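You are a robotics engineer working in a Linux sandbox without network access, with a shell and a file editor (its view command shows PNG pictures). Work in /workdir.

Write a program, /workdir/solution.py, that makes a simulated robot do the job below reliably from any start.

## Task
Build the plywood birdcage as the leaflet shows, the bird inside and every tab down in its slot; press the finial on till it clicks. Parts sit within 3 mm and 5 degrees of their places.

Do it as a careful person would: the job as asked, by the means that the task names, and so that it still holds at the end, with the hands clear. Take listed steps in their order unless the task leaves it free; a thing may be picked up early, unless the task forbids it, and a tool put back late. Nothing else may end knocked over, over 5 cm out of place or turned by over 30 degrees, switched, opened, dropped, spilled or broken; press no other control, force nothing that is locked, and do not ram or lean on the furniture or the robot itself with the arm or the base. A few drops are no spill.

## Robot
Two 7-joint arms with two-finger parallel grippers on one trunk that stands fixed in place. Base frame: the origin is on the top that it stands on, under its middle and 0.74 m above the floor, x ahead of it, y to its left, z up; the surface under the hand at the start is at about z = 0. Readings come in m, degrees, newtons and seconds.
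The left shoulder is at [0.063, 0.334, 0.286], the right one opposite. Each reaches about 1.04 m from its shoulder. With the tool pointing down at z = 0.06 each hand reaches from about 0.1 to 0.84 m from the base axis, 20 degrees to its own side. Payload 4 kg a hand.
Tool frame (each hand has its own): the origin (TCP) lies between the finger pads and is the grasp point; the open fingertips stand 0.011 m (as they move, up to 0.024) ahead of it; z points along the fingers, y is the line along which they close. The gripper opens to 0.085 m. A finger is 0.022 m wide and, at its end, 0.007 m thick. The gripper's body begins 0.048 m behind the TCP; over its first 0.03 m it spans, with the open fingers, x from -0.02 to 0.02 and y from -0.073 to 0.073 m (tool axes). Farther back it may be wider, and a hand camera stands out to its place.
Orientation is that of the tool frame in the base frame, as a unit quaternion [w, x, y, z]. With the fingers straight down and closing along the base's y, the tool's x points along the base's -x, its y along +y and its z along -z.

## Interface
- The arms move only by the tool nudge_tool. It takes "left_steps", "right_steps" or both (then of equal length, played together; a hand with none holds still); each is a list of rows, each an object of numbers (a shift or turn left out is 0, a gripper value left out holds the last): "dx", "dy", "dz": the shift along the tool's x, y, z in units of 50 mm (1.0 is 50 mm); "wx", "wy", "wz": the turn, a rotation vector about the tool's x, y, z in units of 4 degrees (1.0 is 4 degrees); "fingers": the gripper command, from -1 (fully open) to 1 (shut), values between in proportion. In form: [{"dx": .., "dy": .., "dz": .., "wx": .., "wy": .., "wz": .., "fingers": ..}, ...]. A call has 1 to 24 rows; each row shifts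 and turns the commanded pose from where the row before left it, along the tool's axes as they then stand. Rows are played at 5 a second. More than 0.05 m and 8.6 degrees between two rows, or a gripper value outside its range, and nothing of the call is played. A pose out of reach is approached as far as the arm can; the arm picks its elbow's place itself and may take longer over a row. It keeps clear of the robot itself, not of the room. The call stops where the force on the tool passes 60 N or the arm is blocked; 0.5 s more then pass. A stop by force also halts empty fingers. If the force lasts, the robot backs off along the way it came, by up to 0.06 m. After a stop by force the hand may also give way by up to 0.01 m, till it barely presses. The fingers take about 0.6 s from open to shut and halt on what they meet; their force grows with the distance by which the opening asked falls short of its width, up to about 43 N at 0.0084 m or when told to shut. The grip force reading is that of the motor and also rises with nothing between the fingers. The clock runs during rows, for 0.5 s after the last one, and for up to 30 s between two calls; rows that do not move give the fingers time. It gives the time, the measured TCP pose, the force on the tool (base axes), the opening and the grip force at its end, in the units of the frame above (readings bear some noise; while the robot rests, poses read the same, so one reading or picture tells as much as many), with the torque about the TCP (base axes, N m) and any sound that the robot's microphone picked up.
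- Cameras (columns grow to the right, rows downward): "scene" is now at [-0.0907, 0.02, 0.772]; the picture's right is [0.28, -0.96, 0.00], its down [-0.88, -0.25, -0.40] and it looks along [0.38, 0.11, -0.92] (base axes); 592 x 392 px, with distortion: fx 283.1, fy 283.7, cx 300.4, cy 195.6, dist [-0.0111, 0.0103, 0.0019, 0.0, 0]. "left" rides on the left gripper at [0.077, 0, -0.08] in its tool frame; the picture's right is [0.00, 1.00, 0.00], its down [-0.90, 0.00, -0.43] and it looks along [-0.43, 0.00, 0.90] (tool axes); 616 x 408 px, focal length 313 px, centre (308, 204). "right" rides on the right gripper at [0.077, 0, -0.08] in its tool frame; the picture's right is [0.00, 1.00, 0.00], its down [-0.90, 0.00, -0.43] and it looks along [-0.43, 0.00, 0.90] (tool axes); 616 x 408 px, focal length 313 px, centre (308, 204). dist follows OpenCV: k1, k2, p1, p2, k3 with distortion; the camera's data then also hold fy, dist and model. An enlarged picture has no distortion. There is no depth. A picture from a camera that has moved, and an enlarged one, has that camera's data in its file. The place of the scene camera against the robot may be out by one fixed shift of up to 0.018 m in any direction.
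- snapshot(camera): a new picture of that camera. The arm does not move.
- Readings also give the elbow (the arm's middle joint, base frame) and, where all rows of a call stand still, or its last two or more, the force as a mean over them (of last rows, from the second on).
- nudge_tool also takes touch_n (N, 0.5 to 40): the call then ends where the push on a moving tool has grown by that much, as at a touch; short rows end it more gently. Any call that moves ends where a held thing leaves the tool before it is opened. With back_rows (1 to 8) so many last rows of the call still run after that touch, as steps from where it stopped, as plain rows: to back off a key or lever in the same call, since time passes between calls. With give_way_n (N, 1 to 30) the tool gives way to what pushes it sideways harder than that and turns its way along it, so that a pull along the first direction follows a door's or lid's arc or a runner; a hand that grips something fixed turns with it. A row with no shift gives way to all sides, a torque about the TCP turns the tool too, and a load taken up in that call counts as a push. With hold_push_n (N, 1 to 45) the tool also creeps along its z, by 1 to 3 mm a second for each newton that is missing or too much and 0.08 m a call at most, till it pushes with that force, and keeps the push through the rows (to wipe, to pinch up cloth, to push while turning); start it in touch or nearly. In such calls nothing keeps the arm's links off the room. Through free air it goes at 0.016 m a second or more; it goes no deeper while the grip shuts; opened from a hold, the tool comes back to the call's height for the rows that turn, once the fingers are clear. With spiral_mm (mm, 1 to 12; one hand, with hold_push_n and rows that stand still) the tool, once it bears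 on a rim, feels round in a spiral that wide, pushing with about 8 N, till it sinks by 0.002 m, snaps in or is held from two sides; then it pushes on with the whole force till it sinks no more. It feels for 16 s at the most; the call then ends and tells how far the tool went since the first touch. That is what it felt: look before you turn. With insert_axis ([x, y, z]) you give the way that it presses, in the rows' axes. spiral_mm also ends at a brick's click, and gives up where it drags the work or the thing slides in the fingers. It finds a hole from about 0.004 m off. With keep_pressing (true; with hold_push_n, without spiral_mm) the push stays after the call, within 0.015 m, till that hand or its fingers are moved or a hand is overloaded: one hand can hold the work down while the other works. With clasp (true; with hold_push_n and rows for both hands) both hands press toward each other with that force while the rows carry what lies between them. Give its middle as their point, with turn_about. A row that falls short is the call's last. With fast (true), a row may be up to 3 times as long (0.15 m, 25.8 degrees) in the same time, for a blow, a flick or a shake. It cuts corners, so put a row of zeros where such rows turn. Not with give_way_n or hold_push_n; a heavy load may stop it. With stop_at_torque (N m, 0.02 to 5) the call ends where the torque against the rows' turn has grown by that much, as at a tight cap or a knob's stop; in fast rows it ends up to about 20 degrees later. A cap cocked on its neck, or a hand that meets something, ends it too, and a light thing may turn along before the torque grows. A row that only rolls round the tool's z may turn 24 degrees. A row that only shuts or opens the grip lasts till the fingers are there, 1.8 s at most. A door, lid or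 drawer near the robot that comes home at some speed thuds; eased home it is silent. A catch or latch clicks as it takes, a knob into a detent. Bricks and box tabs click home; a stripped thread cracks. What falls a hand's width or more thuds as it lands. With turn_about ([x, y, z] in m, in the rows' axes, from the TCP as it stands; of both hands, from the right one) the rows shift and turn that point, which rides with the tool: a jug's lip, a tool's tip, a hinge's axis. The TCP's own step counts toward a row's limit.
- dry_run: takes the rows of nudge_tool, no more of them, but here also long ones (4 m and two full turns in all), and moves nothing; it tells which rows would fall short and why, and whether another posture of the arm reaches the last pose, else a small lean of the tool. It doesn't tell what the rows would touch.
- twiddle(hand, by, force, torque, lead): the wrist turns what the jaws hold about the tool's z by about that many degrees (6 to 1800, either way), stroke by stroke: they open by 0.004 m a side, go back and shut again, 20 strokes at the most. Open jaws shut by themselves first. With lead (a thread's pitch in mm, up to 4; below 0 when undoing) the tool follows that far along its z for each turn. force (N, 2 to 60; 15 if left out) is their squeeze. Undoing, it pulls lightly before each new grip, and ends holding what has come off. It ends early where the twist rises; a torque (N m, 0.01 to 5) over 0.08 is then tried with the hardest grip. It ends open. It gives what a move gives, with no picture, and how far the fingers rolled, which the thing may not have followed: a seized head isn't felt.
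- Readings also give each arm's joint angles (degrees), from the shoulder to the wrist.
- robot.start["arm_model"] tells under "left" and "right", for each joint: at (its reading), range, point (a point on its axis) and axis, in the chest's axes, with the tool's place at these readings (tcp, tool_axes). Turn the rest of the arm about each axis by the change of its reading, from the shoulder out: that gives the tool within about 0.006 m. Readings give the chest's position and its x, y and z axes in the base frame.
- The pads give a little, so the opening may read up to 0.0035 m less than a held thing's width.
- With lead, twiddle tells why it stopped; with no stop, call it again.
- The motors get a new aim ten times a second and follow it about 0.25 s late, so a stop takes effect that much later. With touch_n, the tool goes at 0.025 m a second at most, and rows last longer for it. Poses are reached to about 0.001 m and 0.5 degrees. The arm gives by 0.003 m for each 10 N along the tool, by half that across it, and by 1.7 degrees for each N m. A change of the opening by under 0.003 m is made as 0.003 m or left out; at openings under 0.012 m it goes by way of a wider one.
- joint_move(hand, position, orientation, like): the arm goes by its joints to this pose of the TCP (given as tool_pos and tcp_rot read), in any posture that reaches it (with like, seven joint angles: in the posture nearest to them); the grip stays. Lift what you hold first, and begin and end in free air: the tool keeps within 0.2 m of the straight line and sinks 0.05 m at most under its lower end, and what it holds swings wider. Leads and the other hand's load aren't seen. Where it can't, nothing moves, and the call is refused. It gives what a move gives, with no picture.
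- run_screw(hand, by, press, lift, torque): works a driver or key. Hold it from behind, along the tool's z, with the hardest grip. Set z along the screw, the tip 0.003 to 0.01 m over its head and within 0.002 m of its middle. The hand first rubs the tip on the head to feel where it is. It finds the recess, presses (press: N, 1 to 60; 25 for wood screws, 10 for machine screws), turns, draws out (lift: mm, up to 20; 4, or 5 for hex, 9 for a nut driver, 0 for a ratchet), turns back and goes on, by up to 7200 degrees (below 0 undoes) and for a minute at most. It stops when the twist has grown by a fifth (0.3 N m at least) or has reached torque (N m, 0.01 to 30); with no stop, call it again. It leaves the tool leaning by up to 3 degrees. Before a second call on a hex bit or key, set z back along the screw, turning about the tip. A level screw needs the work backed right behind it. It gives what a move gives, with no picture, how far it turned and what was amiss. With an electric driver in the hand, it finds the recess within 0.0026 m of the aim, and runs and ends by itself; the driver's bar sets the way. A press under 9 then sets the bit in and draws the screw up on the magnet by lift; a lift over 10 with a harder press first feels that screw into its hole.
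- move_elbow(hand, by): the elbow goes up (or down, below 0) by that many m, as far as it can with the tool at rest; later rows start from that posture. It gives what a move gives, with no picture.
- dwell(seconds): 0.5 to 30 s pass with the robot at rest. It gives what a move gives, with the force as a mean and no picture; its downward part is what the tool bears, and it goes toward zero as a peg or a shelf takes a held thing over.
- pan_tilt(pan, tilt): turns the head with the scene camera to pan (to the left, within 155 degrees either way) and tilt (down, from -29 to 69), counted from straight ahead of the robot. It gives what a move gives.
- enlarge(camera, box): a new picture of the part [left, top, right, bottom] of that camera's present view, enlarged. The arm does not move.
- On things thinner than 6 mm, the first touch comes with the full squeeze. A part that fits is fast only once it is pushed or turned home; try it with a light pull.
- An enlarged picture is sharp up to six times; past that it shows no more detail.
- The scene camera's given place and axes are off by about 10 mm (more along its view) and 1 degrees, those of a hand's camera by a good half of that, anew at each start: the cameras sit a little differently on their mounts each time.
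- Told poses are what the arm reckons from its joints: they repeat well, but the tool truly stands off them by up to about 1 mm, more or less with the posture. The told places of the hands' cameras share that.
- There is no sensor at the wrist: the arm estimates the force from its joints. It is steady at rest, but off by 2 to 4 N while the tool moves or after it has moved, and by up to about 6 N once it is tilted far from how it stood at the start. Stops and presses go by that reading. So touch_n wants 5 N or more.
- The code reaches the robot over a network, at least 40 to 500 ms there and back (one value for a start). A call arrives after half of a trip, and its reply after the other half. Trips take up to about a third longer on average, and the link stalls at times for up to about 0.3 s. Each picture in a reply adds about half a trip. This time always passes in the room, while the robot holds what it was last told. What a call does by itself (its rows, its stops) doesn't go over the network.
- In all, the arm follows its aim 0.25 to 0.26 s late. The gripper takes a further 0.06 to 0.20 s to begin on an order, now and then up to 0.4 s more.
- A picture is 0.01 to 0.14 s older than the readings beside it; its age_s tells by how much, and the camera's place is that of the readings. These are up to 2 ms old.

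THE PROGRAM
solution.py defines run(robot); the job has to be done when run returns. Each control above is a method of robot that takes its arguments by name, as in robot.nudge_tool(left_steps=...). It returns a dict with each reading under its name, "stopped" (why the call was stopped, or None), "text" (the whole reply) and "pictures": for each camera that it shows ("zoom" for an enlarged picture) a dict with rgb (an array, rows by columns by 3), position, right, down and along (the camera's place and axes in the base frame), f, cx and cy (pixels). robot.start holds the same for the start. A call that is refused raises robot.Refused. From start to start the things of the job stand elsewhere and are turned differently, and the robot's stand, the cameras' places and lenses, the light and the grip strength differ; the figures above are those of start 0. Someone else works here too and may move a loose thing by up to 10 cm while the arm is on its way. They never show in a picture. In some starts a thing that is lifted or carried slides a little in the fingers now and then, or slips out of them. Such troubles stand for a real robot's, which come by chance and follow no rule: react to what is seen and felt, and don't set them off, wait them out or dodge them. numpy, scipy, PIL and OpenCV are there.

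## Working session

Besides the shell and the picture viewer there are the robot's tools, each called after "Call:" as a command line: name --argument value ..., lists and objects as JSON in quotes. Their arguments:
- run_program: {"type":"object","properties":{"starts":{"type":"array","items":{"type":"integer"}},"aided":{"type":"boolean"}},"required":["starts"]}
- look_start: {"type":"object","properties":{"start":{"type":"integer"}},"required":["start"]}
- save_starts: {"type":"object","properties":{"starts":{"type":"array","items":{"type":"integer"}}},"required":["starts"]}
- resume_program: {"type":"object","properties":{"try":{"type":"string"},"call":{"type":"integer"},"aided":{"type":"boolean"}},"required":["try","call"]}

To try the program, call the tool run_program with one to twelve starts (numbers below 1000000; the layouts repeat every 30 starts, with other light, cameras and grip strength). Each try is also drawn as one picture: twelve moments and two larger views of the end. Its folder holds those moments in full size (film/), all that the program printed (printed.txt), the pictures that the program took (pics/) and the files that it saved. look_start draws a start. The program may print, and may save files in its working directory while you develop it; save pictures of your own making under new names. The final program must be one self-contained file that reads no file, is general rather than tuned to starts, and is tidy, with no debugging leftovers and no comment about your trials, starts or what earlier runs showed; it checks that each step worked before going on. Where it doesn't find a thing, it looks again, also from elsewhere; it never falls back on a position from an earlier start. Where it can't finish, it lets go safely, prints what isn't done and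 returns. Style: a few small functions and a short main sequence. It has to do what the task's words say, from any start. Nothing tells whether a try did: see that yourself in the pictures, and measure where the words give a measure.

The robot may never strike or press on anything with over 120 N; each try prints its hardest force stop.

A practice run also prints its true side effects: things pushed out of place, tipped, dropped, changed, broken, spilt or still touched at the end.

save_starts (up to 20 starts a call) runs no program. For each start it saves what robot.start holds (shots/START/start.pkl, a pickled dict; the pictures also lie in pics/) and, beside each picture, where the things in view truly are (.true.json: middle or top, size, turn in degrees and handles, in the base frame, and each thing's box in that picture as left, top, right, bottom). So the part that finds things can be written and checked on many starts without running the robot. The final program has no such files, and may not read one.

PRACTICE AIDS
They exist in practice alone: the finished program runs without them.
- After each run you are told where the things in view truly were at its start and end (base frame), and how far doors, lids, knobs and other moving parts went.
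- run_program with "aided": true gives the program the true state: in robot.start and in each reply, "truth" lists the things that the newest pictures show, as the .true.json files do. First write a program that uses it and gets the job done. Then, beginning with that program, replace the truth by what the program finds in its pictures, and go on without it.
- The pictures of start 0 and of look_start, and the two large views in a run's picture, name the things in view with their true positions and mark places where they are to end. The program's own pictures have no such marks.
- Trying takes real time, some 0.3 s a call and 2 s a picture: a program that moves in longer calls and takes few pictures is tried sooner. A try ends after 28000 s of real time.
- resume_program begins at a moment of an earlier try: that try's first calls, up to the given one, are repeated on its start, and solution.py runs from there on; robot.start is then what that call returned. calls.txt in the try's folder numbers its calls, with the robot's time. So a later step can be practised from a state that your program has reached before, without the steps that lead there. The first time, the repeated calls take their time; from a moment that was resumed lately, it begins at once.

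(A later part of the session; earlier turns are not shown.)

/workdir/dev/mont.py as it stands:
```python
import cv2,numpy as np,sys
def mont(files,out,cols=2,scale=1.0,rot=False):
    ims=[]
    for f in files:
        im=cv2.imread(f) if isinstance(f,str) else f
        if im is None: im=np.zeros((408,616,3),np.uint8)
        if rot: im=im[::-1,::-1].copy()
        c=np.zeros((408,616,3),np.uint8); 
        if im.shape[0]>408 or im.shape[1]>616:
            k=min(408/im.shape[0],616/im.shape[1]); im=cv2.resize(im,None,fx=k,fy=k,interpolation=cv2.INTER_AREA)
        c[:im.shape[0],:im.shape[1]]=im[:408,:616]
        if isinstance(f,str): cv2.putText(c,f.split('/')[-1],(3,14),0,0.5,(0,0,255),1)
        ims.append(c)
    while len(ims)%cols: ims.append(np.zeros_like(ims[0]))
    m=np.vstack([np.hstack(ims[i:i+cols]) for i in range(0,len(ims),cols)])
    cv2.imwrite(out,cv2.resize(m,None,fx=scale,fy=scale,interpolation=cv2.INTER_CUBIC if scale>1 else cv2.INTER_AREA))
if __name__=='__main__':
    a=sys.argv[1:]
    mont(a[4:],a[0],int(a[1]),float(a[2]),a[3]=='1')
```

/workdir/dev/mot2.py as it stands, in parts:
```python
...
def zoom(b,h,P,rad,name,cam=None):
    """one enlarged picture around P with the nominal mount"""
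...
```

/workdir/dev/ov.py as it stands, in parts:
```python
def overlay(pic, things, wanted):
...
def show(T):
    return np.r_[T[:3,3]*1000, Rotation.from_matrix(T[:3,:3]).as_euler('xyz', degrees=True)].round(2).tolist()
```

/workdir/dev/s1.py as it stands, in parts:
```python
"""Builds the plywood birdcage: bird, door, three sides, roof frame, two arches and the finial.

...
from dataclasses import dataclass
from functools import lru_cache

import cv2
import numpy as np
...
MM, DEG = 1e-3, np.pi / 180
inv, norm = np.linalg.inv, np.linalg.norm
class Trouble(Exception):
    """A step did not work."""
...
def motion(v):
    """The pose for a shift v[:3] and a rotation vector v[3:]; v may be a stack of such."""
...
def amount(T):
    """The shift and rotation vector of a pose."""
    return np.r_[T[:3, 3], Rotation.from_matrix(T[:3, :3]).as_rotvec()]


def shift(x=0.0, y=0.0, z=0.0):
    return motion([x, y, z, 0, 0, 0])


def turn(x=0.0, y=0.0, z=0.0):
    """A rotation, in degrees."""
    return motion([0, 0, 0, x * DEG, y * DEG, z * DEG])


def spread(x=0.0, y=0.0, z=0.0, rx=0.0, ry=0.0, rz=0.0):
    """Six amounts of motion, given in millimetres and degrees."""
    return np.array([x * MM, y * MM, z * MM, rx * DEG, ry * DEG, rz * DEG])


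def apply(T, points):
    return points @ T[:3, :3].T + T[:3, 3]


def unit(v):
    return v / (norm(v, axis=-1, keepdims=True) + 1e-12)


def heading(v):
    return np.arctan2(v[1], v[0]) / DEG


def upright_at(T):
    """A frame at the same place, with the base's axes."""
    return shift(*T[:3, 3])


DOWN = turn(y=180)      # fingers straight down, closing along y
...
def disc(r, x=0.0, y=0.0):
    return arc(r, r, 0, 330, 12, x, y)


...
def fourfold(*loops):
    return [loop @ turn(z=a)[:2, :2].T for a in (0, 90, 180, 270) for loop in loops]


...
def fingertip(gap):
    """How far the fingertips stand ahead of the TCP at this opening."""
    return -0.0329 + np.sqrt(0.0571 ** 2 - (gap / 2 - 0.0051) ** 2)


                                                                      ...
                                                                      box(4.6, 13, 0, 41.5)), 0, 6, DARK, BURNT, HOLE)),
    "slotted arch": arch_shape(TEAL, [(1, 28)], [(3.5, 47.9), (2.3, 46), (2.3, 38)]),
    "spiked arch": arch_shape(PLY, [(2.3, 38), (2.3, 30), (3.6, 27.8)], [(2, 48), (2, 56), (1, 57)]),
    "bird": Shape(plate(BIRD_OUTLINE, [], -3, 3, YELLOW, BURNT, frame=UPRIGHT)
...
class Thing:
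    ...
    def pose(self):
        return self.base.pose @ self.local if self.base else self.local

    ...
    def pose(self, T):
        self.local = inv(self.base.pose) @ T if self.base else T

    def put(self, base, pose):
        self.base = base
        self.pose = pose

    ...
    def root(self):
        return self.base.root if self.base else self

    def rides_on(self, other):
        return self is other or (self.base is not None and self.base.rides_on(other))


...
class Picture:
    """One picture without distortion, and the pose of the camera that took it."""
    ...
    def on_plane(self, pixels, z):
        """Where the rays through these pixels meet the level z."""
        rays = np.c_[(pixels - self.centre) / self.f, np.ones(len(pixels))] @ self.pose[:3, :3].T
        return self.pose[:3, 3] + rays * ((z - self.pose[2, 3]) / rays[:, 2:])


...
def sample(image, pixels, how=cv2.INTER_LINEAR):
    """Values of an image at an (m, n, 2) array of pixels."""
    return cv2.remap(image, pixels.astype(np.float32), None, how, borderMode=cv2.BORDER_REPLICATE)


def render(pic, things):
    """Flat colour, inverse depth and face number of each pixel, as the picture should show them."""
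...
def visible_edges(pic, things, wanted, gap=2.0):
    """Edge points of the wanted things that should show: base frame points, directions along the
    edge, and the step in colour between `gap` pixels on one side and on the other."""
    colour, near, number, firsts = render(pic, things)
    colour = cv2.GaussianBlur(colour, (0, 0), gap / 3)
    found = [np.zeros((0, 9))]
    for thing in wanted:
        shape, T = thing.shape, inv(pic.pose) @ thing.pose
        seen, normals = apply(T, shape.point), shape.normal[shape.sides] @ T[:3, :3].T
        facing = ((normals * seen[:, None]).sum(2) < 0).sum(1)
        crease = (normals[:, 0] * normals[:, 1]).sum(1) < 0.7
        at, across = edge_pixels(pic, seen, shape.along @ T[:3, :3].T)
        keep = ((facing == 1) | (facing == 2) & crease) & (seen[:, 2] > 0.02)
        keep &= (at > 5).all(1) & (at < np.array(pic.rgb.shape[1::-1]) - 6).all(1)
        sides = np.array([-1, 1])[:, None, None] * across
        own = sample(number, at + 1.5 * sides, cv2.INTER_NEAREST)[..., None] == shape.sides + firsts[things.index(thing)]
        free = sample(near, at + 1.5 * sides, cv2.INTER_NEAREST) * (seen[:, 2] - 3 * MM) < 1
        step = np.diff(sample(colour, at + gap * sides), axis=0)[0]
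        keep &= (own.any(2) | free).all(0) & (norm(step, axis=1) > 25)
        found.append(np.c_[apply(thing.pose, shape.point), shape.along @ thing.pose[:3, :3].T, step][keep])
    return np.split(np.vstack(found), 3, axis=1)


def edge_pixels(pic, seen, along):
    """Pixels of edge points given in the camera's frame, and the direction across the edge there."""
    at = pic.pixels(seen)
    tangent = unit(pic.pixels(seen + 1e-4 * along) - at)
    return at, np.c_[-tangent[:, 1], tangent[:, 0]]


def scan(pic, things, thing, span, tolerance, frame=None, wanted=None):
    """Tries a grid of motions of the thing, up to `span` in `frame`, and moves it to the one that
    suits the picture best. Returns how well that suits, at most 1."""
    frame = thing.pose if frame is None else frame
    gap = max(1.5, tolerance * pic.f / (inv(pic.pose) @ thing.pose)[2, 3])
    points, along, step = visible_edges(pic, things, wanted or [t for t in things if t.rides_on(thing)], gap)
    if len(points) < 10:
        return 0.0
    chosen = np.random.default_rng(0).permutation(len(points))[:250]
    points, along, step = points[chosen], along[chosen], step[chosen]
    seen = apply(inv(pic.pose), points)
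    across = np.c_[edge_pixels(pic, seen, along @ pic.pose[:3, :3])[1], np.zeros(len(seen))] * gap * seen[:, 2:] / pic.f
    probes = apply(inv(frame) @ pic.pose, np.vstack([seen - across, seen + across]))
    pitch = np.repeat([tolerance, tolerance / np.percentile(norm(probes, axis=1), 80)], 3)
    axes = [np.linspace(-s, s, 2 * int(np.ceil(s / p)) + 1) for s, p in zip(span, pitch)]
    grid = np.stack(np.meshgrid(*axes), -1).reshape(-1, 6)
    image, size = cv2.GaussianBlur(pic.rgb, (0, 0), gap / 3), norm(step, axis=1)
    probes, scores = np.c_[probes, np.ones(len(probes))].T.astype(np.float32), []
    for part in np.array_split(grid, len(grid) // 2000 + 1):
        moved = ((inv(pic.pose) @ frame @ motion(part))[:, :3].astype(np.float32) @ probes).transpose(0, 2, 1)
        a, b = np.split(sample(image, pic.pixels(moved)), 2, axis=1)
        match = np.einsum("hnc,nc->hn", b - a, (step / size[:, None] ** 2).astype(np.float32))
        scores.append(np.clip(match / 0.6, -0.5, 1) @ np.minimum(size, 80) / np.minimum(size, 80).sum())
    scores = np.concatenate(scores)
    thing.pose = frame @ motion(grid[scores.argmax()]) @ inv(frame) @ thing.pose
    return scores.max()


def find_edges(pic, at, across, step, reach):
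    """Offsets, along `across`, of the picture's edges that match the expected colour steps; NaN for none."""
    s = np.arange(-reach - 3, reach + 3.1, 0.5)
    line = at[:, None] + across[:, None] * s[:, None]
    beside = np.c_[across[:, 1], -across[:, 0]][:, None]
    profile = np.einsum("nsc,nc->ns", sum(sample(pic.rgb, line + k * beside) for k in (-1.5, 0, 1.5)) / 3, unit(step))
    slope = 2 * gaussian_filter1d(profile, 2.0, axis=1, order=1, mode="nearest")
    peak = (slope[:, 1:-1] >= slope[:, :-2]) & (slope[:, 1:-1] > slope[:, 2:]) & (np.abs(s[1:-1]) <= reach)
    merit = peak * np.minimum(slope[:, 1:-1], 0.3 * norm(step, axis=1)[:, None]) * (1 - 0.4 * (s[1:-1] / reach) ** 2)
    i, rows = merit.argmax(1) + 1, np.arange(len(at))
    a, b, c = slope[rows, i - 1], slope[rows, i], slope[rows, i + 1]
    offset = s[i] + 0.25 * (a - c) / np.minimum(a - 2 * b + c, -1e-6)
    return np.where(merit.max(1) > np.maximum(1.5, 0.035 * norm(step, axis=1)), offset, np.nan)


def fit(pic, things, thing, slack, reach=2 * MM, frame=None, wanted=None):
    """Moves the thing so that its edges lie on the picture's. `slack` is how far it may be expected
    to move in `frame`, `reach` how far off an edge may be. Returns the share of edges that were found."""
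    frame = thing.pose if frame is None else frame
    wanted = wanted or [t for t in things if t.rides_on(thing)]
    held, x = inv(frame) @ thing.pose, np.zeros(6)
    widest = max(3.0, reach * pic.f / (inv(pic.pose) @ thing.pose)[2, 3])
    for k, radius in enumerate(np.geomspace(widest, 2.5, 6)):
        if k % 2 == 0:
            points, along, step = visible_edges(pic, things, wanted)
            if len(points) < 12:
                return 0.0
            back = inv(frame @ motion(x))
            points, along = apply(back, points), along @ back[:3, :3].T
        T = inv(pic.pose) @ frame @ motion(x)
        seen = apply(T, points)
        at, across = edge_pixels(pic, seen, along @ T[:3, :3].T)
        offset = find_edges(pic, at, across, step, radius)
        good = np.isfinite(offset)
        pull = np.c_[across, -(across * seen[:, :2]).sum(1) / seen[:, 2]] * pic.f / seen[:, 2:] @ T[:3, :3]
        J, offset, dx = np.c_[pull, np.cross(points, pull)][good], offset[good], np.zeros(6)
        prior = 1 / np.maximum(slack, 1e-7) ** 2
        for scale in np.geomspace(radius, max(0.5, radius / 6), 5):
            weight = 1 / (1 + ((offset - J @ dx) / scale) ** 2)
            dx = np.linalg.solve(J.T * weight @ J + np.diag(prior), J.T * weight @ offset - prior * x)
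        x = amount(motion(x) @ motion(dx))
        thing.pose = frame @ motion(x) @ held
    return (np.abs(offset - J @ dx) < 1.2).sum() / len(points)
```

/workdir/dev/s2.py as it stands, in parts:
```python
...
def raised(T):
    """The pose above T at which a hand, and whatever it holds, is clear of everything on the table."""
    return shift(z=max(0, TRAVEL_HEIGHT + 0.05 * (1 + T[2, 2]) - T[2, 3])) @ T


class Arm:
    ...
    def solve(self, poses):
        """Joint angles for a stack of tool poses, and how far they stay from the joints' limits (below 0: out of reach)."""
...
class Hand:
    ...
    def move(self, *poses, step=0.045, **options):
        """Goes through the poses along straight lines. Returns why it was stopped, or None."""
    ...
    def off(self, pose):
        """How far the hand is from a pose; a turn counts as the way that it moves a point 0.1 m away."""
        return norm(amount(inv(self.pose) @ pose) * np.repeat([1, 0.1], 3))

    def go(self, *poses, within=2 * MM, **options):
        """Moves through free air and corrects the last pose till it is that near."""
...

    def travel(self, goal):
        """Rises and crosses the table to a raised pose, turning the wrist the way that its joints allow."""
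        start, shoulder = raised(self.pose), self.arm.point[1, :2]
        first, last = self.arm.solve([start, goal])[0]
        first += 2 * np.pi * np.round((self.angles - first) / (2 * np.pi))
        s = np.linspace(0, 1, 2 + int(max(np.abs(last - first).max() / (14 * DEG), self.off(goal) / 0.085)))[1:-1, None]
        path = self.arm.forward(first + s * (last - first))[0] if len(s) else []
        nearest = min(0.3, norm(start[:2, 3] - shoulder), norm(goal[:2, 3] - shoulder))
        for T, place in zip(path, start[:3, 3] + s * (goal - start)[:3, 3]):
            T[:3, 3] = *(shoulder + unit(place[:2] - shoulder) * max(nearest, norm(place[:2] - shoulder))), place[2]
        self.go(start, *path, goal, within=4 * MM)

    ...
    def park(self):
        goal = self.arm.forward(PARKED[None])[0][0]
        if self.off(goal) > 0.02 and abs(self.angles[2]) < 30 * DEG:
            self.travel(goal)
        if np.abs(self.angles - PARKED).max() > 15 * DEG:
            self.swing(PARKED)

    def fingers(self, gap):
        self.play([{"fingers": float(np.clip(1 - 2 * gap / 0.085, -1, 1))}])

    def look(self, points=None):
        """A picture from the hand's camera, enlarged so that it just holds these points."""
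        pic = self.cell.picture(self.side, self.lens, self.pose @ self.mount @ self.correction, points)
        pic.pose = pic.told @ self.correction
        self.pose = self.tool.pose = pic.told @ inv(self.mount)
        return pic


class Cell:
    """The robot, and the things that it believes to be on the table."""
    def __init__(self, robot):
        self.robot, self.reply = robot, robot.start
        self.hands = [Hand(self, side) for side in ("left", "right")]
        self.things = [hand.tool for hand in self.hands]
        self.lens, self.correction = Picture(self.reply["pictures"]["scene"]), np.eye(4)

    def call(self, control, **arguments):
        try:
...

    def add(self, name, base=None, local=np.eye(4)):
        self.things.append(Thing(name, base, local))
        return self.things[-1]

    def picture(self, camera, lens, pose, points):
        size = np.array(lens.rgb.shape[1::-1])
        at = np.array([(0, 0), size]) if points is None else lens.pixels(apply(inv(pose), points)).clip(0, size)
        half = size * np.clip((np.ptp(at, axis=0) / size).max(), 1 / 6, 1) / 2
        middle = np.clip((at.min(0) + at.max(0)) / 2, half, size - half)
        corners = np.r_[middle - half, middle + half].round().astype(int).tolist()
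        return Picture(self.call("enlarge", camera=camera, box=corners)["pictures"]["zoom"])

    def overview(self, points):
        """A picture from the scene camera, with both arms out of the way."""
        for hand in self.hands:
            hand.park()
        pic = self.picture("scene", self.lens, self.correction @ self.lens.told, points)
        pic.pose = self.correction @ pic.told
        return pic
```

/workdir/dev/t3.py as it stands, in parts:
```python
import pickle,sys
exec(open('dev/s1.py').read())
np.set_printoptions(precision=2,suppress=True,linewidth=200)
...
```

```bash
cd /workdir; python3 - <<'E'
s=open('dev/s1.py').read()
a=s.index('def scan('); b=s.index('def find_edges')
s=s[:a]+'''def leverage(pic, T, points, across):
    """Pixels that edge points move across their edge for each of the six motions of their frame T (seen from the camera)."""
    seen = apply(T, points)
    pull = np.c_[across, -(across * seen[:, :2]).sum(1) / seen[:, 2]] * pic.f / seen[:, 2:] @ T[:3, :3]
    return np.c_[pull, np.cross(points, pull)]


def scan(pic, things, thing, span, tolerance, frame=None, wanted=None):
    """Tries a grid of motions of the thing, up to `span` in `frame`, and moves it to the one that
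    suits the picture best. Returns how well that suits, at most 1."""
    frame = thing.pose if frame is None else frame
    T, gap = inv(pic.pose) @ frame, max(1.5, tolerance * pic.f / (inv(pic.pose) @ thing.pose)[2, 3])
    points, along, step = visible_edges(pic, things, wanted or [t for t in things if t.rides_on(thing)], gap)
    seen = apply(inv(pic.pose), points)
    across = edge_pixels(pic, seen, along @ pic.pose[:3, :3])[1]
    telling = np.flatnonzero(np.abs(leverage(pic, T, apply(inv(T), seen), across)) @ span > gap)
    if len(telling) < 5:
        return 0.0
    chosen = np.random.default_rng(0).permutation(telling)[:250]
    seen, step, across = seen[chosen], step[chosen], np.c_[across[chosen], 0 * chosen] * gap * seen[chosen, 2:] / pic.f
    probes = apply(inv(T), np.vstack([seen - across, seen + across]))
    pitch = np.repeat([tolerance, tolerance / np.percentile(norm(probes, axis=1), 80)], 3)
    axes = [np.linspace(-s, s, 2 * int(np.ceil(s / p)) + 1) for s, p in zip(span, pitch)]
    grid = np.stack(np.meshgrid(*axes), -1).reshape(-1, 6)
    image, size = cv2.GaussianBlur(pic.rgb, (0, 0), gap / 3), norm(step, axis=1)
    probes, scores = np.c_[probes, np.ones(len(probes))].T.astype(np.float32), []
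    for part in np.array_split(grid, len(grid) // 2000 + 1):
        moved = ((T @ motion(part))[:, :3].astype(np.float32) @ probes).transpose(0, 2, 1)
        a, b = np.split(sample(image, pic.pixels(moved)), 2, axis=1)
        match = np.einsum("hnc,nc->hn", b - a, (step / size[:, None] ** 2).astype(np.float32))
        scores.append(np.clip(match / 0.6, -0.5, 1) @ np.minimum(size, 80) / np.minimum(size, 80).sum())
    scores = np.concatenate(scores)
    best = (scores - 0.02 * norm(grid / np.maximum(span, 1e-9), axis=1)).argmax()
    thing.pose = frame @ motion(grid[best]) @ inv(frame) @ thing.pose
    return scores[best]


'''+s[b:]
s=s.replace('''        seen = apply(T, points)
        at, across = edge_pixels(pic, seen, along @ T[:3, :3].T)
        offset = find_edges(pic, at, across, step, radius)
        good = np.isfinite(offset)
        pull = np.c_[across, -(across * seen[:, :2]).sum(1) / seen[:, 2]] * pic.f / seen[:, 2:] @ T[:3, :3]
        J, offset, dx = np.c_[pull, np.cross(points, pull)][good], offset[good], np.zeros(6)
''','''        at, across = edge_pixels(pic, apply(T, points), along @ T[:3, :3].T)
        offset = find_edges(pic, at, across, step, radius)
        good = np.isfinite(offset)
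        J, offset, dx = leverage(pic, T, points, across)[good], offset[good], np.zeros(6)
''')
s=s.replace('''        keep &= (at > 5)''','''        if not keep.any():
            continue
        keep &= (at > 5)''')
s=s.replace('''    def rides_on(self, other):''','''    def extent(self, margin):
        """The corners of a box around it."""
        return apply(self.pose, np.array(list(product(*zip(self.shape.low - margin, self.shape.high + margin)))))

    def rides_on(self, other):''')
s=s.replace('from functools import lru_cache\n','from functools import lru_cache\nfrom itertools import product\n')
s=s.replace('''def upright_at(T):
    """A frame at the same place, with the base's axes."""
    return shift(*T[:3, 3])
''','''def level(T):
    """The pose on the table under T, with the same heading."""
    return shift(*T[:2, 3]) @ turn(z=heading(T[:, 0]))
''')
open('dev/s1.py','w').write(s)
E
cat > dev/s3.py <<'E'


# ---------------------------------------------------------------- finding things

REGION = np.array([(x, y, 0) for x in (0.08, 0.66) for y in (-0.42, 0.48)])     # where the hands can work
BASES = ("plinth", "stand", "board")


def tint(pic, first, second):
    """By how much one colour channel outweighs another, taking the table as grey."""
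    rgb = cv2.GaussianBlur(pic.rgb, (0, 0), 0.7) / np.median(pic.rgb, (0, 1)) + 0.03
    return (rgb[..., first] - rgb[..., second]) / (rgb[..., first] + rgb[..., second])


def patches(pic, mask, z):
    """The patches of a mask as rectangles at the level z: pose (long side along y) and area."""
    for contour in cv2.findContours(mask.astype(np.uint8), cv2.RETR_EXTERNAL, cv2.CHAIN_APPROX_NONE)[0]:
        middle, (w, h), angle = cv2.minAreaRect(pic.on_plane(contour[:, 0], z)[:, :2].astype(np.float32))
        yield shift(*middle) @ turn(z=angle + 90 * (w > h)), w * h


def best_of(thing, guesses, judge):
    """Puts the thing at each guess, lets `judge` improve and rate it, and keeps the best. Returns its rating."""
    best = 0.0, thing.pose
    for guess in guesses:
        thing.pose = guess
        best = max(best, (judge(), thing.pose), key=lambda entry: entry[0])
    rating, thing.pose = best
    return rating


def spot_base(cell, pic, base):
    """Finds the plinth, the stand or the board anywhere in an overview."""
    def judge():
        scan(pic, cell.things, base, spread(35, 35, rz=45 if base.name == "plinth" else 12), 5 * MM)
        return scan(pic, cell.things, base, spread(5, 5, rz=4), 2 * MM)
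    wood = cv2.morphologyEx((np.abs(tint(pic, 0, 2)) > 0.14).astype(np.uint8), cv2.MORPH_OPEN, np.ones((5, 5)))
    area, before = np.prod((base.shape.high - base.shape.low)[:2]), base.pose
    places = [T for T, size in patches(pic, wood, 0.015) if 0.7 * area < size]
    if base.name == "plinth":
        guesses = [T @ turn(z=90 * round(heading((inv(T) @ before)[:, 0]) / 90)) for T in places]
    else:
        guesses = [T @ turn(z=a) for T in places for a in (0, 180)]
    if best_of(base, guesses, judge) < 0.4:
        base.pose = before
        raise Trouble(f"the {base.name} was not found")


def locate(cell, pic, base, span, wanted=None, frame=None):
    """Finds a base that stands within `span` of where it was believed. Returns the share of its edges found."""
    base.pose = level(base.pose)
    if span > 2 * MM:
        scan(pic, cell.things, base, spread(span / MM, span / MM, rz=min(20, span / MM / 3)), min(5 * MM, span / 5),
             wanted=wanted)
    return fit(pic, cell.things, base, spread(3, 3, 0.3, 0.03, 0.03, 2), min(4 * MM, span / 2), frame, wanted)


def survey(cell):
    """Sets up the kit as it is laid out, and finds it."""
    plinth, stand, board = (cell.add(name, None, shift(x=-1) @ turn(z=-90)) for name in BASES)
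    walls = [cell.add("side" if k else "door", stand, shift(0, -0.09 + 0.06 * k, 0.018)) for k in range(4)]
    on_board = [cell.add(name, board, shift(*np.array(place) * MM)) for name, place in (
        ("bird", (-25, 7.5, 14)), ("roof frame", (0, -82.5, 22)),
        ("slotted arch", (0, 62.5, 14)), ("spiked arch", (0, 122.5, 14)))]
    pic = cell.overview(REGION)
    for base in (board, stand, plinth):
        spot_base(cell, pic, base)
    return plinth, walls, *on_board


def calibrate(cell, hand, plinth):
    """Works out where the hand's camera really sits, from views of the plinth from all round."""
    def misfit(x):
        true = shift(*x[6:8]) @ level(plinth.pose) @ turn(z=x[8] / DEG)
        errors = [amount(inv(true @ shift(z=0.018)) @ told @ motion(x[:6]) @ seen @ shift(z=0.018)) for told, seen in views]
        return np.r_[(errors / spread(1, 1, 1, 0.4, 0.4, 0.4)).ravel(), x[:6] / spread(40, 40, 40, 8, 8, 8)]

    def viewpoint(yaw):
        return shift(*plinth.pose[:2, 3], 0.17) @ turn(z=yaw) @ DOWN @ shift(x=0.025)
    yaws = np.arange(0, 360, 10)
    angles, margin = hand.arm.solve([viewpoint(yaw) for yaw in yaws])
    views, usable = [], np.flatnonzero(margin > 3 * DEG)
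    hand.travel(raised(viewpoint(yaws[usable[np.abs(angles[usable, 6] + 135 * DEG).argmin()]])))
    if locate(cell, hand.look(), plinth, 0.11) < 0.2:
        raise Trouble("the plinth is not where it was")
    for wrist in np.radians([-135, -45, 45, 135]):
        hand.travel(viewpoint(yaws[usable[np.abs(angles[usable, 6] - wrist).argmin()]]), lift=False)
        pic = hand.look(plinth.extent(20 * MM))
        scan(pic, cell.things, plinth, spread(25, 25, 15, rz=3), 3 * MM)
        if min(fit(pic, cell.things, plinth, spread(20, 20, 20, 2, 2, 2), reach) for reach in (5 * MM, 2 * MM)) > 0.5:
            views.append((pic.told, inv(pic.pose) @ plinth.pose))
        plinth.pose = level(plinth.pose)
    result = least_squares(misfit, np.zeros(9), x_scale=MM)
    if len(views) < 3 or np.abs(result.fun).max() > 2:
        raise Trouble(f"the {hand.side} camera's views of the plinth disagree")
    hand.correction = motion(result.x[:6])
    plinth.pose = shift(*result.x[6:8]) @ plinth.pose @ turn(z=result.x[8] / DEG)


def map_clutter(cell, pic):
    """Heights of whatever else stands on the table, as a grid of points. A strange thing is taken to
    be no steeper than a leaning leaflet."""
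    x, y = np.meshgrid(np.arange(0, 0.75, 3 * MM), np.arange(-0.5, 0.55, 3 * MM))
    pixels = pic.pixels(apply(inv(pic.pose), np.dstack([x, y, 0 * x])))
    shade = np.log(cv2.GaussianBlur(pic.rgb.mean(2), (0, 0), 1) + 10)
    plain = cv2.erode((np.hypot(*np.gradient(shade)) < 0.018).astype(np.uint8), np.ones((3, 3)))
    labels = cv2.connectedComponents(plain, connectivity=4)[1]
    table = labels == np.bincount(labels[plain > 0]).argmax()
    known = cv2.dilate(((render(pic, cell.things)[1] > 0) | (tint(pic, 1, 2) > 0.5)).astype(np.uint8), np.ones((9, 9)))
    free = sample(cv2.dilate((table | (known > 0)).astype(np.uint8), np.ones((7, 7))), pixels, cv2.INTER_NEAREST)
    depth = cv2.distanceTransform(1 - free, cv2.DIST_L2, 5) * 3 * MM
    cell.clutter = np.dstack([x, y, np.where(depth > 0, 0.016 + 1.3 * depth, 0)]).reshape(-1, 3)


def clutter_height(cell, places):
    return cell.clutter[cKDTree(cell.clutter[:, :2]).query(places[..., :2])[1], 2]


def ground(cell, place):
    """The height of the table, or of the base that stands at this place."""
    for base in cell.things:
        if base.name in BASES and (np.abs(apply(inv(base.pose), place)[:2]) < base.shape.high[:2]).all():
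            return base.shape.high[2]
    return 0.0


def lying_finial(cell, place, yaw=0.0):
    return shift(*place[:2], ground(cell, place) + 0.0078) @ turn(z=yaw) @ turn(y=103) @ shift(z=-0.014)


def locate_finial(cell, pic, finial, span):
    """Finds the lying finial within `span` of where it was believed. Returns the share of its edges found."""
    def middle():
        return apply(finial.pose, np.array([0, 0, 0.014]))

    def judge():
        return scan(pic, cell.things, finial, spread(5, 5, rz=25), 1 * MM, shift(*middle()))
    if span > 10 * MM:
        places = [T[:3, 3] for T, size in patches(pic, tint(pic, 1, 2) > 0.5, ground(cell, middle()) + 0.009)
                  if 150e-6 < size < 1200e-6 and norm(T[:2, 3] - middle()[:2]) < span]
        if best_of(finial, [lying_finial(cell, p, yaw) for p in places for yaw in range(0, 360, 45)], judge) < 0.5:
            return 0.0
    elif judge() < 0.5:
        return 0.0
    frame = shift(*middle()) @ turn(z=heading(finial.pose[:, 2]))
    return fit(pic, cell.things, finial, spread(3, 3, 0.1, 0, 1, 10), 1.5 * MM, frame)


def spot_finial(cell, finial):
    """Finds the finial anywhere on the table; the leaflet's drawings of it lie in the clutter."""
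    pic = cell.overview(REGION)
    map_clutter(cell, pic)
    places = [T[:3, 3] for T, size in patches(pic, tint(pic, 1, 2) > 0.5, 0.009) if 100e-6 < size < 1200e-6]
    ring = np.c_[disc(0.03), np.zeros(12)]
    for place in sorted(places, key=lambda p: clutter_height(cell, p + ring).min()):
        finial.pose = lying_finial(cell, place)
        if locate_finial(cell, cell.overview(finial.extent(0.03)), finial, 0.025) > 0.5:
            return
    raise Trouble("the finial was not found")


# ---------------------------------------------------------------- handling the parts

@dataclass
class Handling:
    """How a kind of part is held and put in. Lengths are in millimetres, in the part's frame."""
    grips: list                 # tool poses, the best first
    width: float                # between the fingers
    turns: tuple                # degrees about the upright by which the seated part looks the same
    pegs: list                  # the points that enter the seat first
    play: tuple                 # how far they may be off, along x and y
    depth: float                # how far the part then sinks
    clear: float                # the height at which it is clear of its seat
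    aside: tuple = (0, 0, 0)    # where the tool goes, in its own frame, to see the seat past the part


def pinches(places, leans):
    return [shift(x * MM, 0, z * MM) @ turn(y=lean) @ turn(z=flip) @ DOWN
            for lean in leans for x, z in places for flip in (0, 180)]


WALL = Handling(pinches([(0, 87)], (0, 12, -12, 24, -24)), 4, (0, 180), [(-21, 0, -13), (21, 0, -13)], (0.9, 0.2), 13, 13)
ARCH_PEGS = [(-41.5, 0, -5), (41.5, 0, -5)]
HANDLING = {
    "bird": Handling(pinches([(0, 58)], (0, 12, -12)), 6, (0,), [(0, 0, -9)], (0.4, 0.4), 9, 9),
    "door": WALL,
    "side": WALL,
    "roof frame": Handling([turn(z=a) @ shift(0, 0.04, 0.0185) @ turn(z=flip) @ DOWN
                            for a in (0, 90, 180, 270) for flip in (0, 180)], 28, (0, 90, 180, 270),
                           np.c_[np.vstack(fourfold(np.array([(20, 42)]))), np.zeros(4)], (0.35, 0.35), 7, 7, (0, 110, 0)),
    "slotted arch": Handling(pinches([(0, 52)], (0, 12, -12)), 4, (0, 180), ARCH_PEGS, (0.8, 0.25), 5, 5),
    "spiked arch": Handling(pinches([(18, 46), (-18, 46)], (0,)), 4, (0, 180), ARCH_PEGS, (0.8, 0.25), 5, 20),
    "finial": Handling([shift(z=0.0125) @ turn(y=90 + pitch) @ turn(z=180) @ shift(z=(deep - 23.8) * MM)
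                        for pitch, deep in ((-4, 5.2), (-13, 6.5), (4, 3.8))], 18, range(0, 360, 10),
                       [(0, 0, 0)], (0.4, 0.4), 9, 9, (0, 0, -110)),
}


@dataclass
class Job:
    """A part, and its seat on another."""
    part: Thing
    base: Thing
    seat: np.ndarray

    @property
    def how(self):
        return HANDLING[self.part.name]

    def goal(self, height=0.0):
        return shift(z=height * MM) @ self.base.pose @ self.seat


def hand_balls(gap):
    """Balls (x, y, z, radius) in the tool's frame that fill the fingers, the body, the camera and the wrist."""
    g, tip = gap / 2 / MM, fingertip(gap) / MM
    finger = [(x, g + 3.5, tip - z, 3.5) for x in (-7.5, 0, 7.5) for z in (3.5, 10)]
    finger += [(0, g + 7, tip - 18, 10), (0, g + 11, tip - 34, 13), (0, g + 20, tip - 55, 17), (0, 50, -63, 22)]
    half = finger + [(0, 20, -63, 22), (77, 28, -88, 23)]
    wrist = [(77, 0, -88, 23)] + [(0, 0, z, 48) for z in range(-115, -330, -40)]
    return np.array(half + [(x, -y, z, r) for x, y, z, r in half] + wrist) * MM


def room(cell, poses, gap, part):
    """For each tool pose, the least distance of the hand's balls from other things, in radii."""
    balls = hand_balls(gap)
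    centres = np.array([apply(T, balls[:, :3]) for T in poses])
    distance = centres[..., 2]
    for thing in cell.things[len(cell.hands):]:
        local, shape = apply(inv(thing.pose), centres), thing.shape
        if thing.name in BASES:
            distance = np.minimum(distance, norm(local - local.clip(shape.low, shape.high), axis=2))
        elif thing is not part:
            distance = np.minimum(distance, shape.tree.query(local, distance_upper_bound=0.08)[0])
    if part.base is None:
        above = cKDTree(cell.clutter).query(centres)[0] * (centres[..., 2] > clutter_height(cell, centres))
        distance = np.minimum(distance, np.maximum(above, 0.9 * balls[:, 3]))
    return (distance / balls[:, 3]).min(1)


def merit(cell, hand, poses, gap, part, aside=np.eye(4)):
    """How well a hand reaches each tool pose and the way there: 1 at best, below 0 where it can't."""
    reach = np.min([hand.arm.solve([change(T) for T in poses])[1] for change in (
        lambda T: T, raised, lambda T: raised(T @ aside), lambda T: T @ aside)], 0)
    return np.minimum(np.minimum((reach - 3 * DEG) / (15 * DEG), (room(cell, poses, gap, part) - 0.85) / 0.3), 1)


def view_offset(job, grip):
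    """The tool's way aside; across the fingers it leads to the side where the part sticks out."""
    x, y, z = np.array(job.how.aside) * MM
    return shift(x, y * np.sign(inv(grip)[1, 3]), z)


def plan(cell, job, avoid):
    """The hand, the grip and the turn of the seat that suit best, other than those to avoid."""
    how, options = job.how, []
    gap = (how.width + 14) * MM
    for hand in cell.hands:
        taking = merit(cell, hand, [job.part.pose @ grip for grip in how.grips], gap, job.part)
        for k, grip in enumerate(how.grips):
            if taking[k] > 0:
                placing = merit(cell, hand, [job.goal() @ turn(z=a) @ grip for a in how.turns], gap, job.part,
                                view_offset(job, grip))
                bonus = 0.1 * (hand is cell.working) - 0.3 * k / len(how.grips) - 0.5 * avoid.count((hand, k))
                options += [(min(taking[k], m) + 0.1 * m + bonus, hand, k, a) for m, a in zip(placing, how.turns) if m > 0]
    if not options:
        raise Trouble(f"no hand can take the {job.part.name} and put it in")
    _, hand, k, a = max(options, key=lambda option: option[0])
    avoid.append((hand, k))
    job.seat = job.seat @ turn(z=a)
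    return hand, how.grips[k]


def sight(cell, hand, part, span):
    """Looks for a part that is not held, with whatever it stands on."""
    pic = hand.look(None if span > 0.05 else part.extent(30 * MM))
    if part.name == "finial" and part.base is None:
        share = locate_finial(cell, pic, part, span)
    else:
        share = locate(cell, pic, part.root, span)
    if share < 0.45:
        raise Trouble(f"the {part.root.name} is not where it was")
    return pic


def pick(cell, hand, part, grip):
    """Finds the part, grips it and lifts it."""
    how = HANDLING[part.name]
    cell.use(hand)
    hand.fingers((how.width + 14) * MM)
    hand.travel(raised(part.pose @ grip))
    sight(cell, hand, part, 0.12)
    hand.travel(raised(part.pose @ grip))
    hand.go(shift(z=0.045) @ part.pose @ grip)
    pic = sight(cell, hand, part, 6 * MM)
    if part.base and fit(pic, cell.things, part, spread(0.5, 0.5, 0.3, 0.5, 0.5, 0.5), 1.5 * MM) < 0.4:
        raise Trouble(f"the {part.name} is not in its place")
    hand.go(shift(z=0.04) @ part.pose @ grip, within=1.2 * MM)
    hand.go(part.pose @ grip, step=8 * MM, touch_n=8)
    hand.fingers(0)
    if not -3.5 < hand.gap / MM - how.width < 1.5:
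        raise Trouble(f"the {part.name} was missed")
    part.put(hand.tool, hand.pose @ motion(amount(inv(hand.pose) @ part.pose @ grip) * [1, 0, 1, 0, 1, 0]) @ inv(grip))
    hand.go(shift(z=0.02) @ hand.pose, step=8 * MM)


def check_grip(cell, pic, hand, part, slide):
    """Measures how the part sits in the fingers; it may have slid by up to `slide` millimetres."""
    if hand.gap / MM < HANDLING[part.name].width - 3.5:
        raise Trouble(f"the {part.name} has slipped out")
    scan(pic, cell.things, part, spread(slide / 2, 0, slide, ry=slide / 2), 0.5 * MM, hand.pose)
    fit(pic, cell.things, part, spread(0.5, 0.2, 0.5, 0.2, 0.5, 0.2), 0.8 * MM, hand.pose)


def settle(hand, job, height, offset=(0, 0)):
    """Brings the held part's pegs over their seat. The arm moves in steps of about a millimetre, so
    this tries neighbouring steps till one is near enough."""
    pegs, play = np.array(job.how.pegs) * MM, np.array(job.how.play) * MM
    goal = job.goal(height) @ shift(*np.array(offset) * MM)
    for k in range(14):
        error = inv(goal) @ job.part.pose
        miss, twist = apply(error, pegs) - pegs, amount(error)[3:]
        if (np.abs(miss[:, :2]) < play * (1 + 0.12 * k)).all() and abs(miss[:, 2].mean()) < 1.2 * MM and norm(twist) < 0.8 * DEG:
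            return
        back = np.r_[-miss.mean(0), -twist * (np.abs(twist) > 0.3 * DEG)]
        if norm(back[:3]) < 1.2 * MM:
            back[:3] = 0.7 * back[:3] + np.r_[0.6 * play * (np.cos(2.4 * k), np.sin(2.4 * k)), 0]
        about = goal @ shift(*pegs.mean(0) + miss.mean(0))
        if hand.move(about @ motion(back) @ inv(about) @ hand.pose, step=5 * MM, touch_n=6):
            return


def sight_seat(cell, hand, job, span, slide):
    """Measures the seat and the held part in one picture."""
    near = [t for t in cell.things if t.rides_on(job.base)]
    pic = hand.look(np.vstack([job.base.extent(span), job.part.extent(slide * MM)]))
    before, share = job.base.root.pose, locate(cell, pic, job.base.root, span, near)
    if share < 0.45:
        job.base.root.pose = before
    check_grip(cell, pic, hand, job.part, slide)
    return share


def insert(cell, hand, job, grip):
    """Carries the held part to its seat, lines it up and lets it down."""
    part, how, aside = job.part, job.how, view_offset(job, grip)

    def over(height):
        outward = 4 * MM * unit(np.r_[job.goal()[:2, 3] - job.base.root.pose[:2, 3], 0]) * (part.name in ("door", "side"))
        return shift(*outward) @ job.goal(height) @ inv(part.local)
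    hand.travel(raised(over(0) @ aside))
    pic = sight(cell, hand, job.base, 0.12)
    hand.travel(raised(over(how.clear + 14) @ aside))
    hand.go(over(how.clear + 14) @ aside, step=0.02)
    if sight_seat(cell, hand, job, 6 * MM, 10) < 0.45:
        raise Trouble(f"the {job.base.root.name} is not where it was")
    hand.go(over(how.clear + 12), step=0.02)
    if how.clear > how.depth:
        settle(hand, job, how.clear + 3)
    for offset in [(0, 0), (0, 0), (0, 0.6), (0, -0.6), (0.7, 0), (-0.7, 0)]:
        settle(hand, job, how.depth + 3, offset)
        if part.name != "finial":
            sight_seat(cell, hand, job, 2 * MM, 7)
            settle(hand, job, how.depth + 3, offset)
        hand.move(shift(z=-(how.depth + 8) * MM) @ hand.pose, step=2.5 * MM, touch_n=30 if part.name == "finial" else 7)
        if (inv(job.goal()) @ part.pose)[2, 3] < 0.4 * how.depth * MM:
            return
        hand.move(shift(z=3 * MM) @ hand.pose)
    raise Trouble(f"the {part.name} does not go in")


def let_go(cell, hand, job):
    """Opens the fingers, rises and checks from aside that the part sits as it should."""
    part, how = job.part, job.how
    hand.fingers((how.width + 14) * MM)
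    part.put(job.base, job.goal())
    hand.go(shift(z=0.05) @ hand.pose, step=0.02)
    views = [hand.pose @ shift(0, 0, -0.1)] if part.name == "finial" else [
        shift(z=0.02) @ hand.pose @ shift(y=y) for y in (-0.07, 0.07)]
    hand.go(shift(z=0.02) @ hand.pose, views[hand.arm.solve(views)[1].argmax()])
    pic = hand.look(np.vstack([job.base.extent(8 * MM), part.extent(12 * MM)]))
    locate(cell, pic, part.root, 4 * MM, [t for t in cell.things if t.rides_on(job.base) and t is not part])
    scan(pic, cell.things, part, spread(z=how.depth), 0.5 * MM)
    share = fit(pic, cell.things, part, spread(0.3, 0.2, 1, 0.7, 0.7, 3 if part.name == "bird" else 0.3), 1.5 * MM)
    error = amount(inv(job.goal()) @ part.pose)
    if share < 0.4 or abs(error[2]) > 1.5 * MM or norm(error[3:]) > 3 * DEG:
        raise Trouble(f"the {part.name} does not sit right")


def do(cell, job):
    avoid = []
    hand, grip = plan(cell, job, avoid)
    pick(cell, hand, job.part, grip)
    insert(cell, hand, job, grip)
    let_go(cell, hand, job)


def prepare(cell):
    plinth, walls, bird, roof, slotted, spiked = survey(cell)
    seen = plinth.pose
    for hand in cell.hands:
        cell.use(hand)
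        calibrate(cell, hand, plinth)
    cell.correction = shift(*(plinth.pose - seen)[:3, 3])
    return [Job(bird, plinth, shift(z=0.018)),
            *(Job(wall, plinth, turn(z=a) @ shift(0, -0.042, 0.018)) for wall, a in zip(walls, (0, 90, 270, 180))),
            Job(roof, plinth, shift(z=0.108)), Job(slotted, roof, shift(z=0.006)),
            Job(spiked, roof, shift(z=0.006) @ turn(z=90)), Job(cell.add("finial", None, shift(x=-1)), spiked, shift(z=0.048))]
E
python3 - <<'E'
s=open('/workdir/dev/s2.py').read()
s=s.replace('''    def travel(self, goal):
        """Rises and crosses the table to a raised pose, turning the wrist the way that its joints allow."""
        start, shoulder = raised(self.pose), self.arm.point[1, :2]
''','''    def travel(self, goal, lift=True):
        """Rises and crosses the table to a pose, turning the wrist the way that its joints allow."""
        if self.off(goal) < 4 * MM:
            return
        start, shoulder = raised(self.pose) if lift else self.pose, self.arm.point[1, :2]
''')
s=s.replace('''        self.lens, self.correction = Picture(self.reply["pictures"]["scene"]), np.eye(4)
''','''        self.lens, self.correction = Picture(self.reply["pictures"]["scene"]), np.eye(4)
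        self.working, self.clutter = None, np.zeros((1, 3))
''')
s=s.replace('''    def add(self, name,''','''    def use(self, hand):
        """Makes room for this hand."""
        self.working = hand
        for other in self.hands:
            if other is not hand:
                other.park()

    def add(self, name,''')
open('/workdir/dev/s2.py','w').write(s)
E
cat > dev/t4.py <<'E'
import sys,pickle,time,json,glob; sys.path.insert(0,'dev')
for f in('s1','s2','s3','ov'): exec(open(f'dev/{f}.py').read())
from mont import mont
def loadpic(f):
    d=json.load(open(f[:-4]+'.json')); d['rgb']=cv2.imread(f)[...,::-1]; return d
class R: pass
ims=[]
for s in (0,11,17,27):
    r=R(); r.start=pickle.load(open(f'shots/{s}/start.pkl','rb')); cell=Cell(r)
    for h in cell.hands: h.tool.pose=shift(z=-5)
    pic=Picture(loadpic(glob.glob(f'runs/011_start{s}/pics/*zoom.png')[0])); cell.overview=lambda p:pic
    t=time.time(); survey(cell); print(s,round(time.time()-t,1),[show(x.pose) for x in cell.things[2:5]])
    fin=cell.add('finial',None,shift(x=-1))
    try: spot_finial(cell,fin); print(show(fin.pose),heading(fin.pose[:,2]))
    except Trouble as e: print(e)
    im=overlay(pic,cell.things,cell.things[2:]); P=cell.clutter[cell.clutter[:,2]>0]
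    for u,z in zip(pic.pixels(apply(inv(pic.pose),P*[1,1,0]))[::3],P[::3,2]): cv2.circle(im,(int(u[0]),int(u[1])),0,(255,0,min(255,int(z*2000))),-1)
    ims.append(im)
mont(ims,'pics/a.png',2,1.3)
E
python3 dev/t4.py
```

```text
0 1.6 [[313.84, 120.3, 0.0, 0.0, 0.0, -71.52], [241.0, 322.49, 0.0, 0.0, 0.0, -63.3], [358.03, -96.18, 0.0, 0.0, 0.0, -73.72]]
the finial was not found
11 1.9 [[305.0, 39.18, 0.0, 0.0, 0.0, -115.12], [306.76, 196.75, 0.0, 0.0, 0.0, -90.39], [264.61, -138.75, 0.0, 0.0, 0.0, -94.3]]
the finial was not found
17 1.6 [[310.9, -16.49, 0.0, 0.0, 0.0, -96.41], [326.55, 159.98, 0.0, 0.0, 0.0, -82.57], [364.24, -190.82, 0.0, 0.0, 0.0, -80.33]]
the finial was not found
27 1.7 [[274.22, -0.81, 0.0, 0.0, 0.0, -67.17], [261.47, 245.89, 0.0, 0.0, 0.0, -99.28], [333.44, -168.5, 0.0, 0.0, 0.0, -87.62]]
the finial was not found
```

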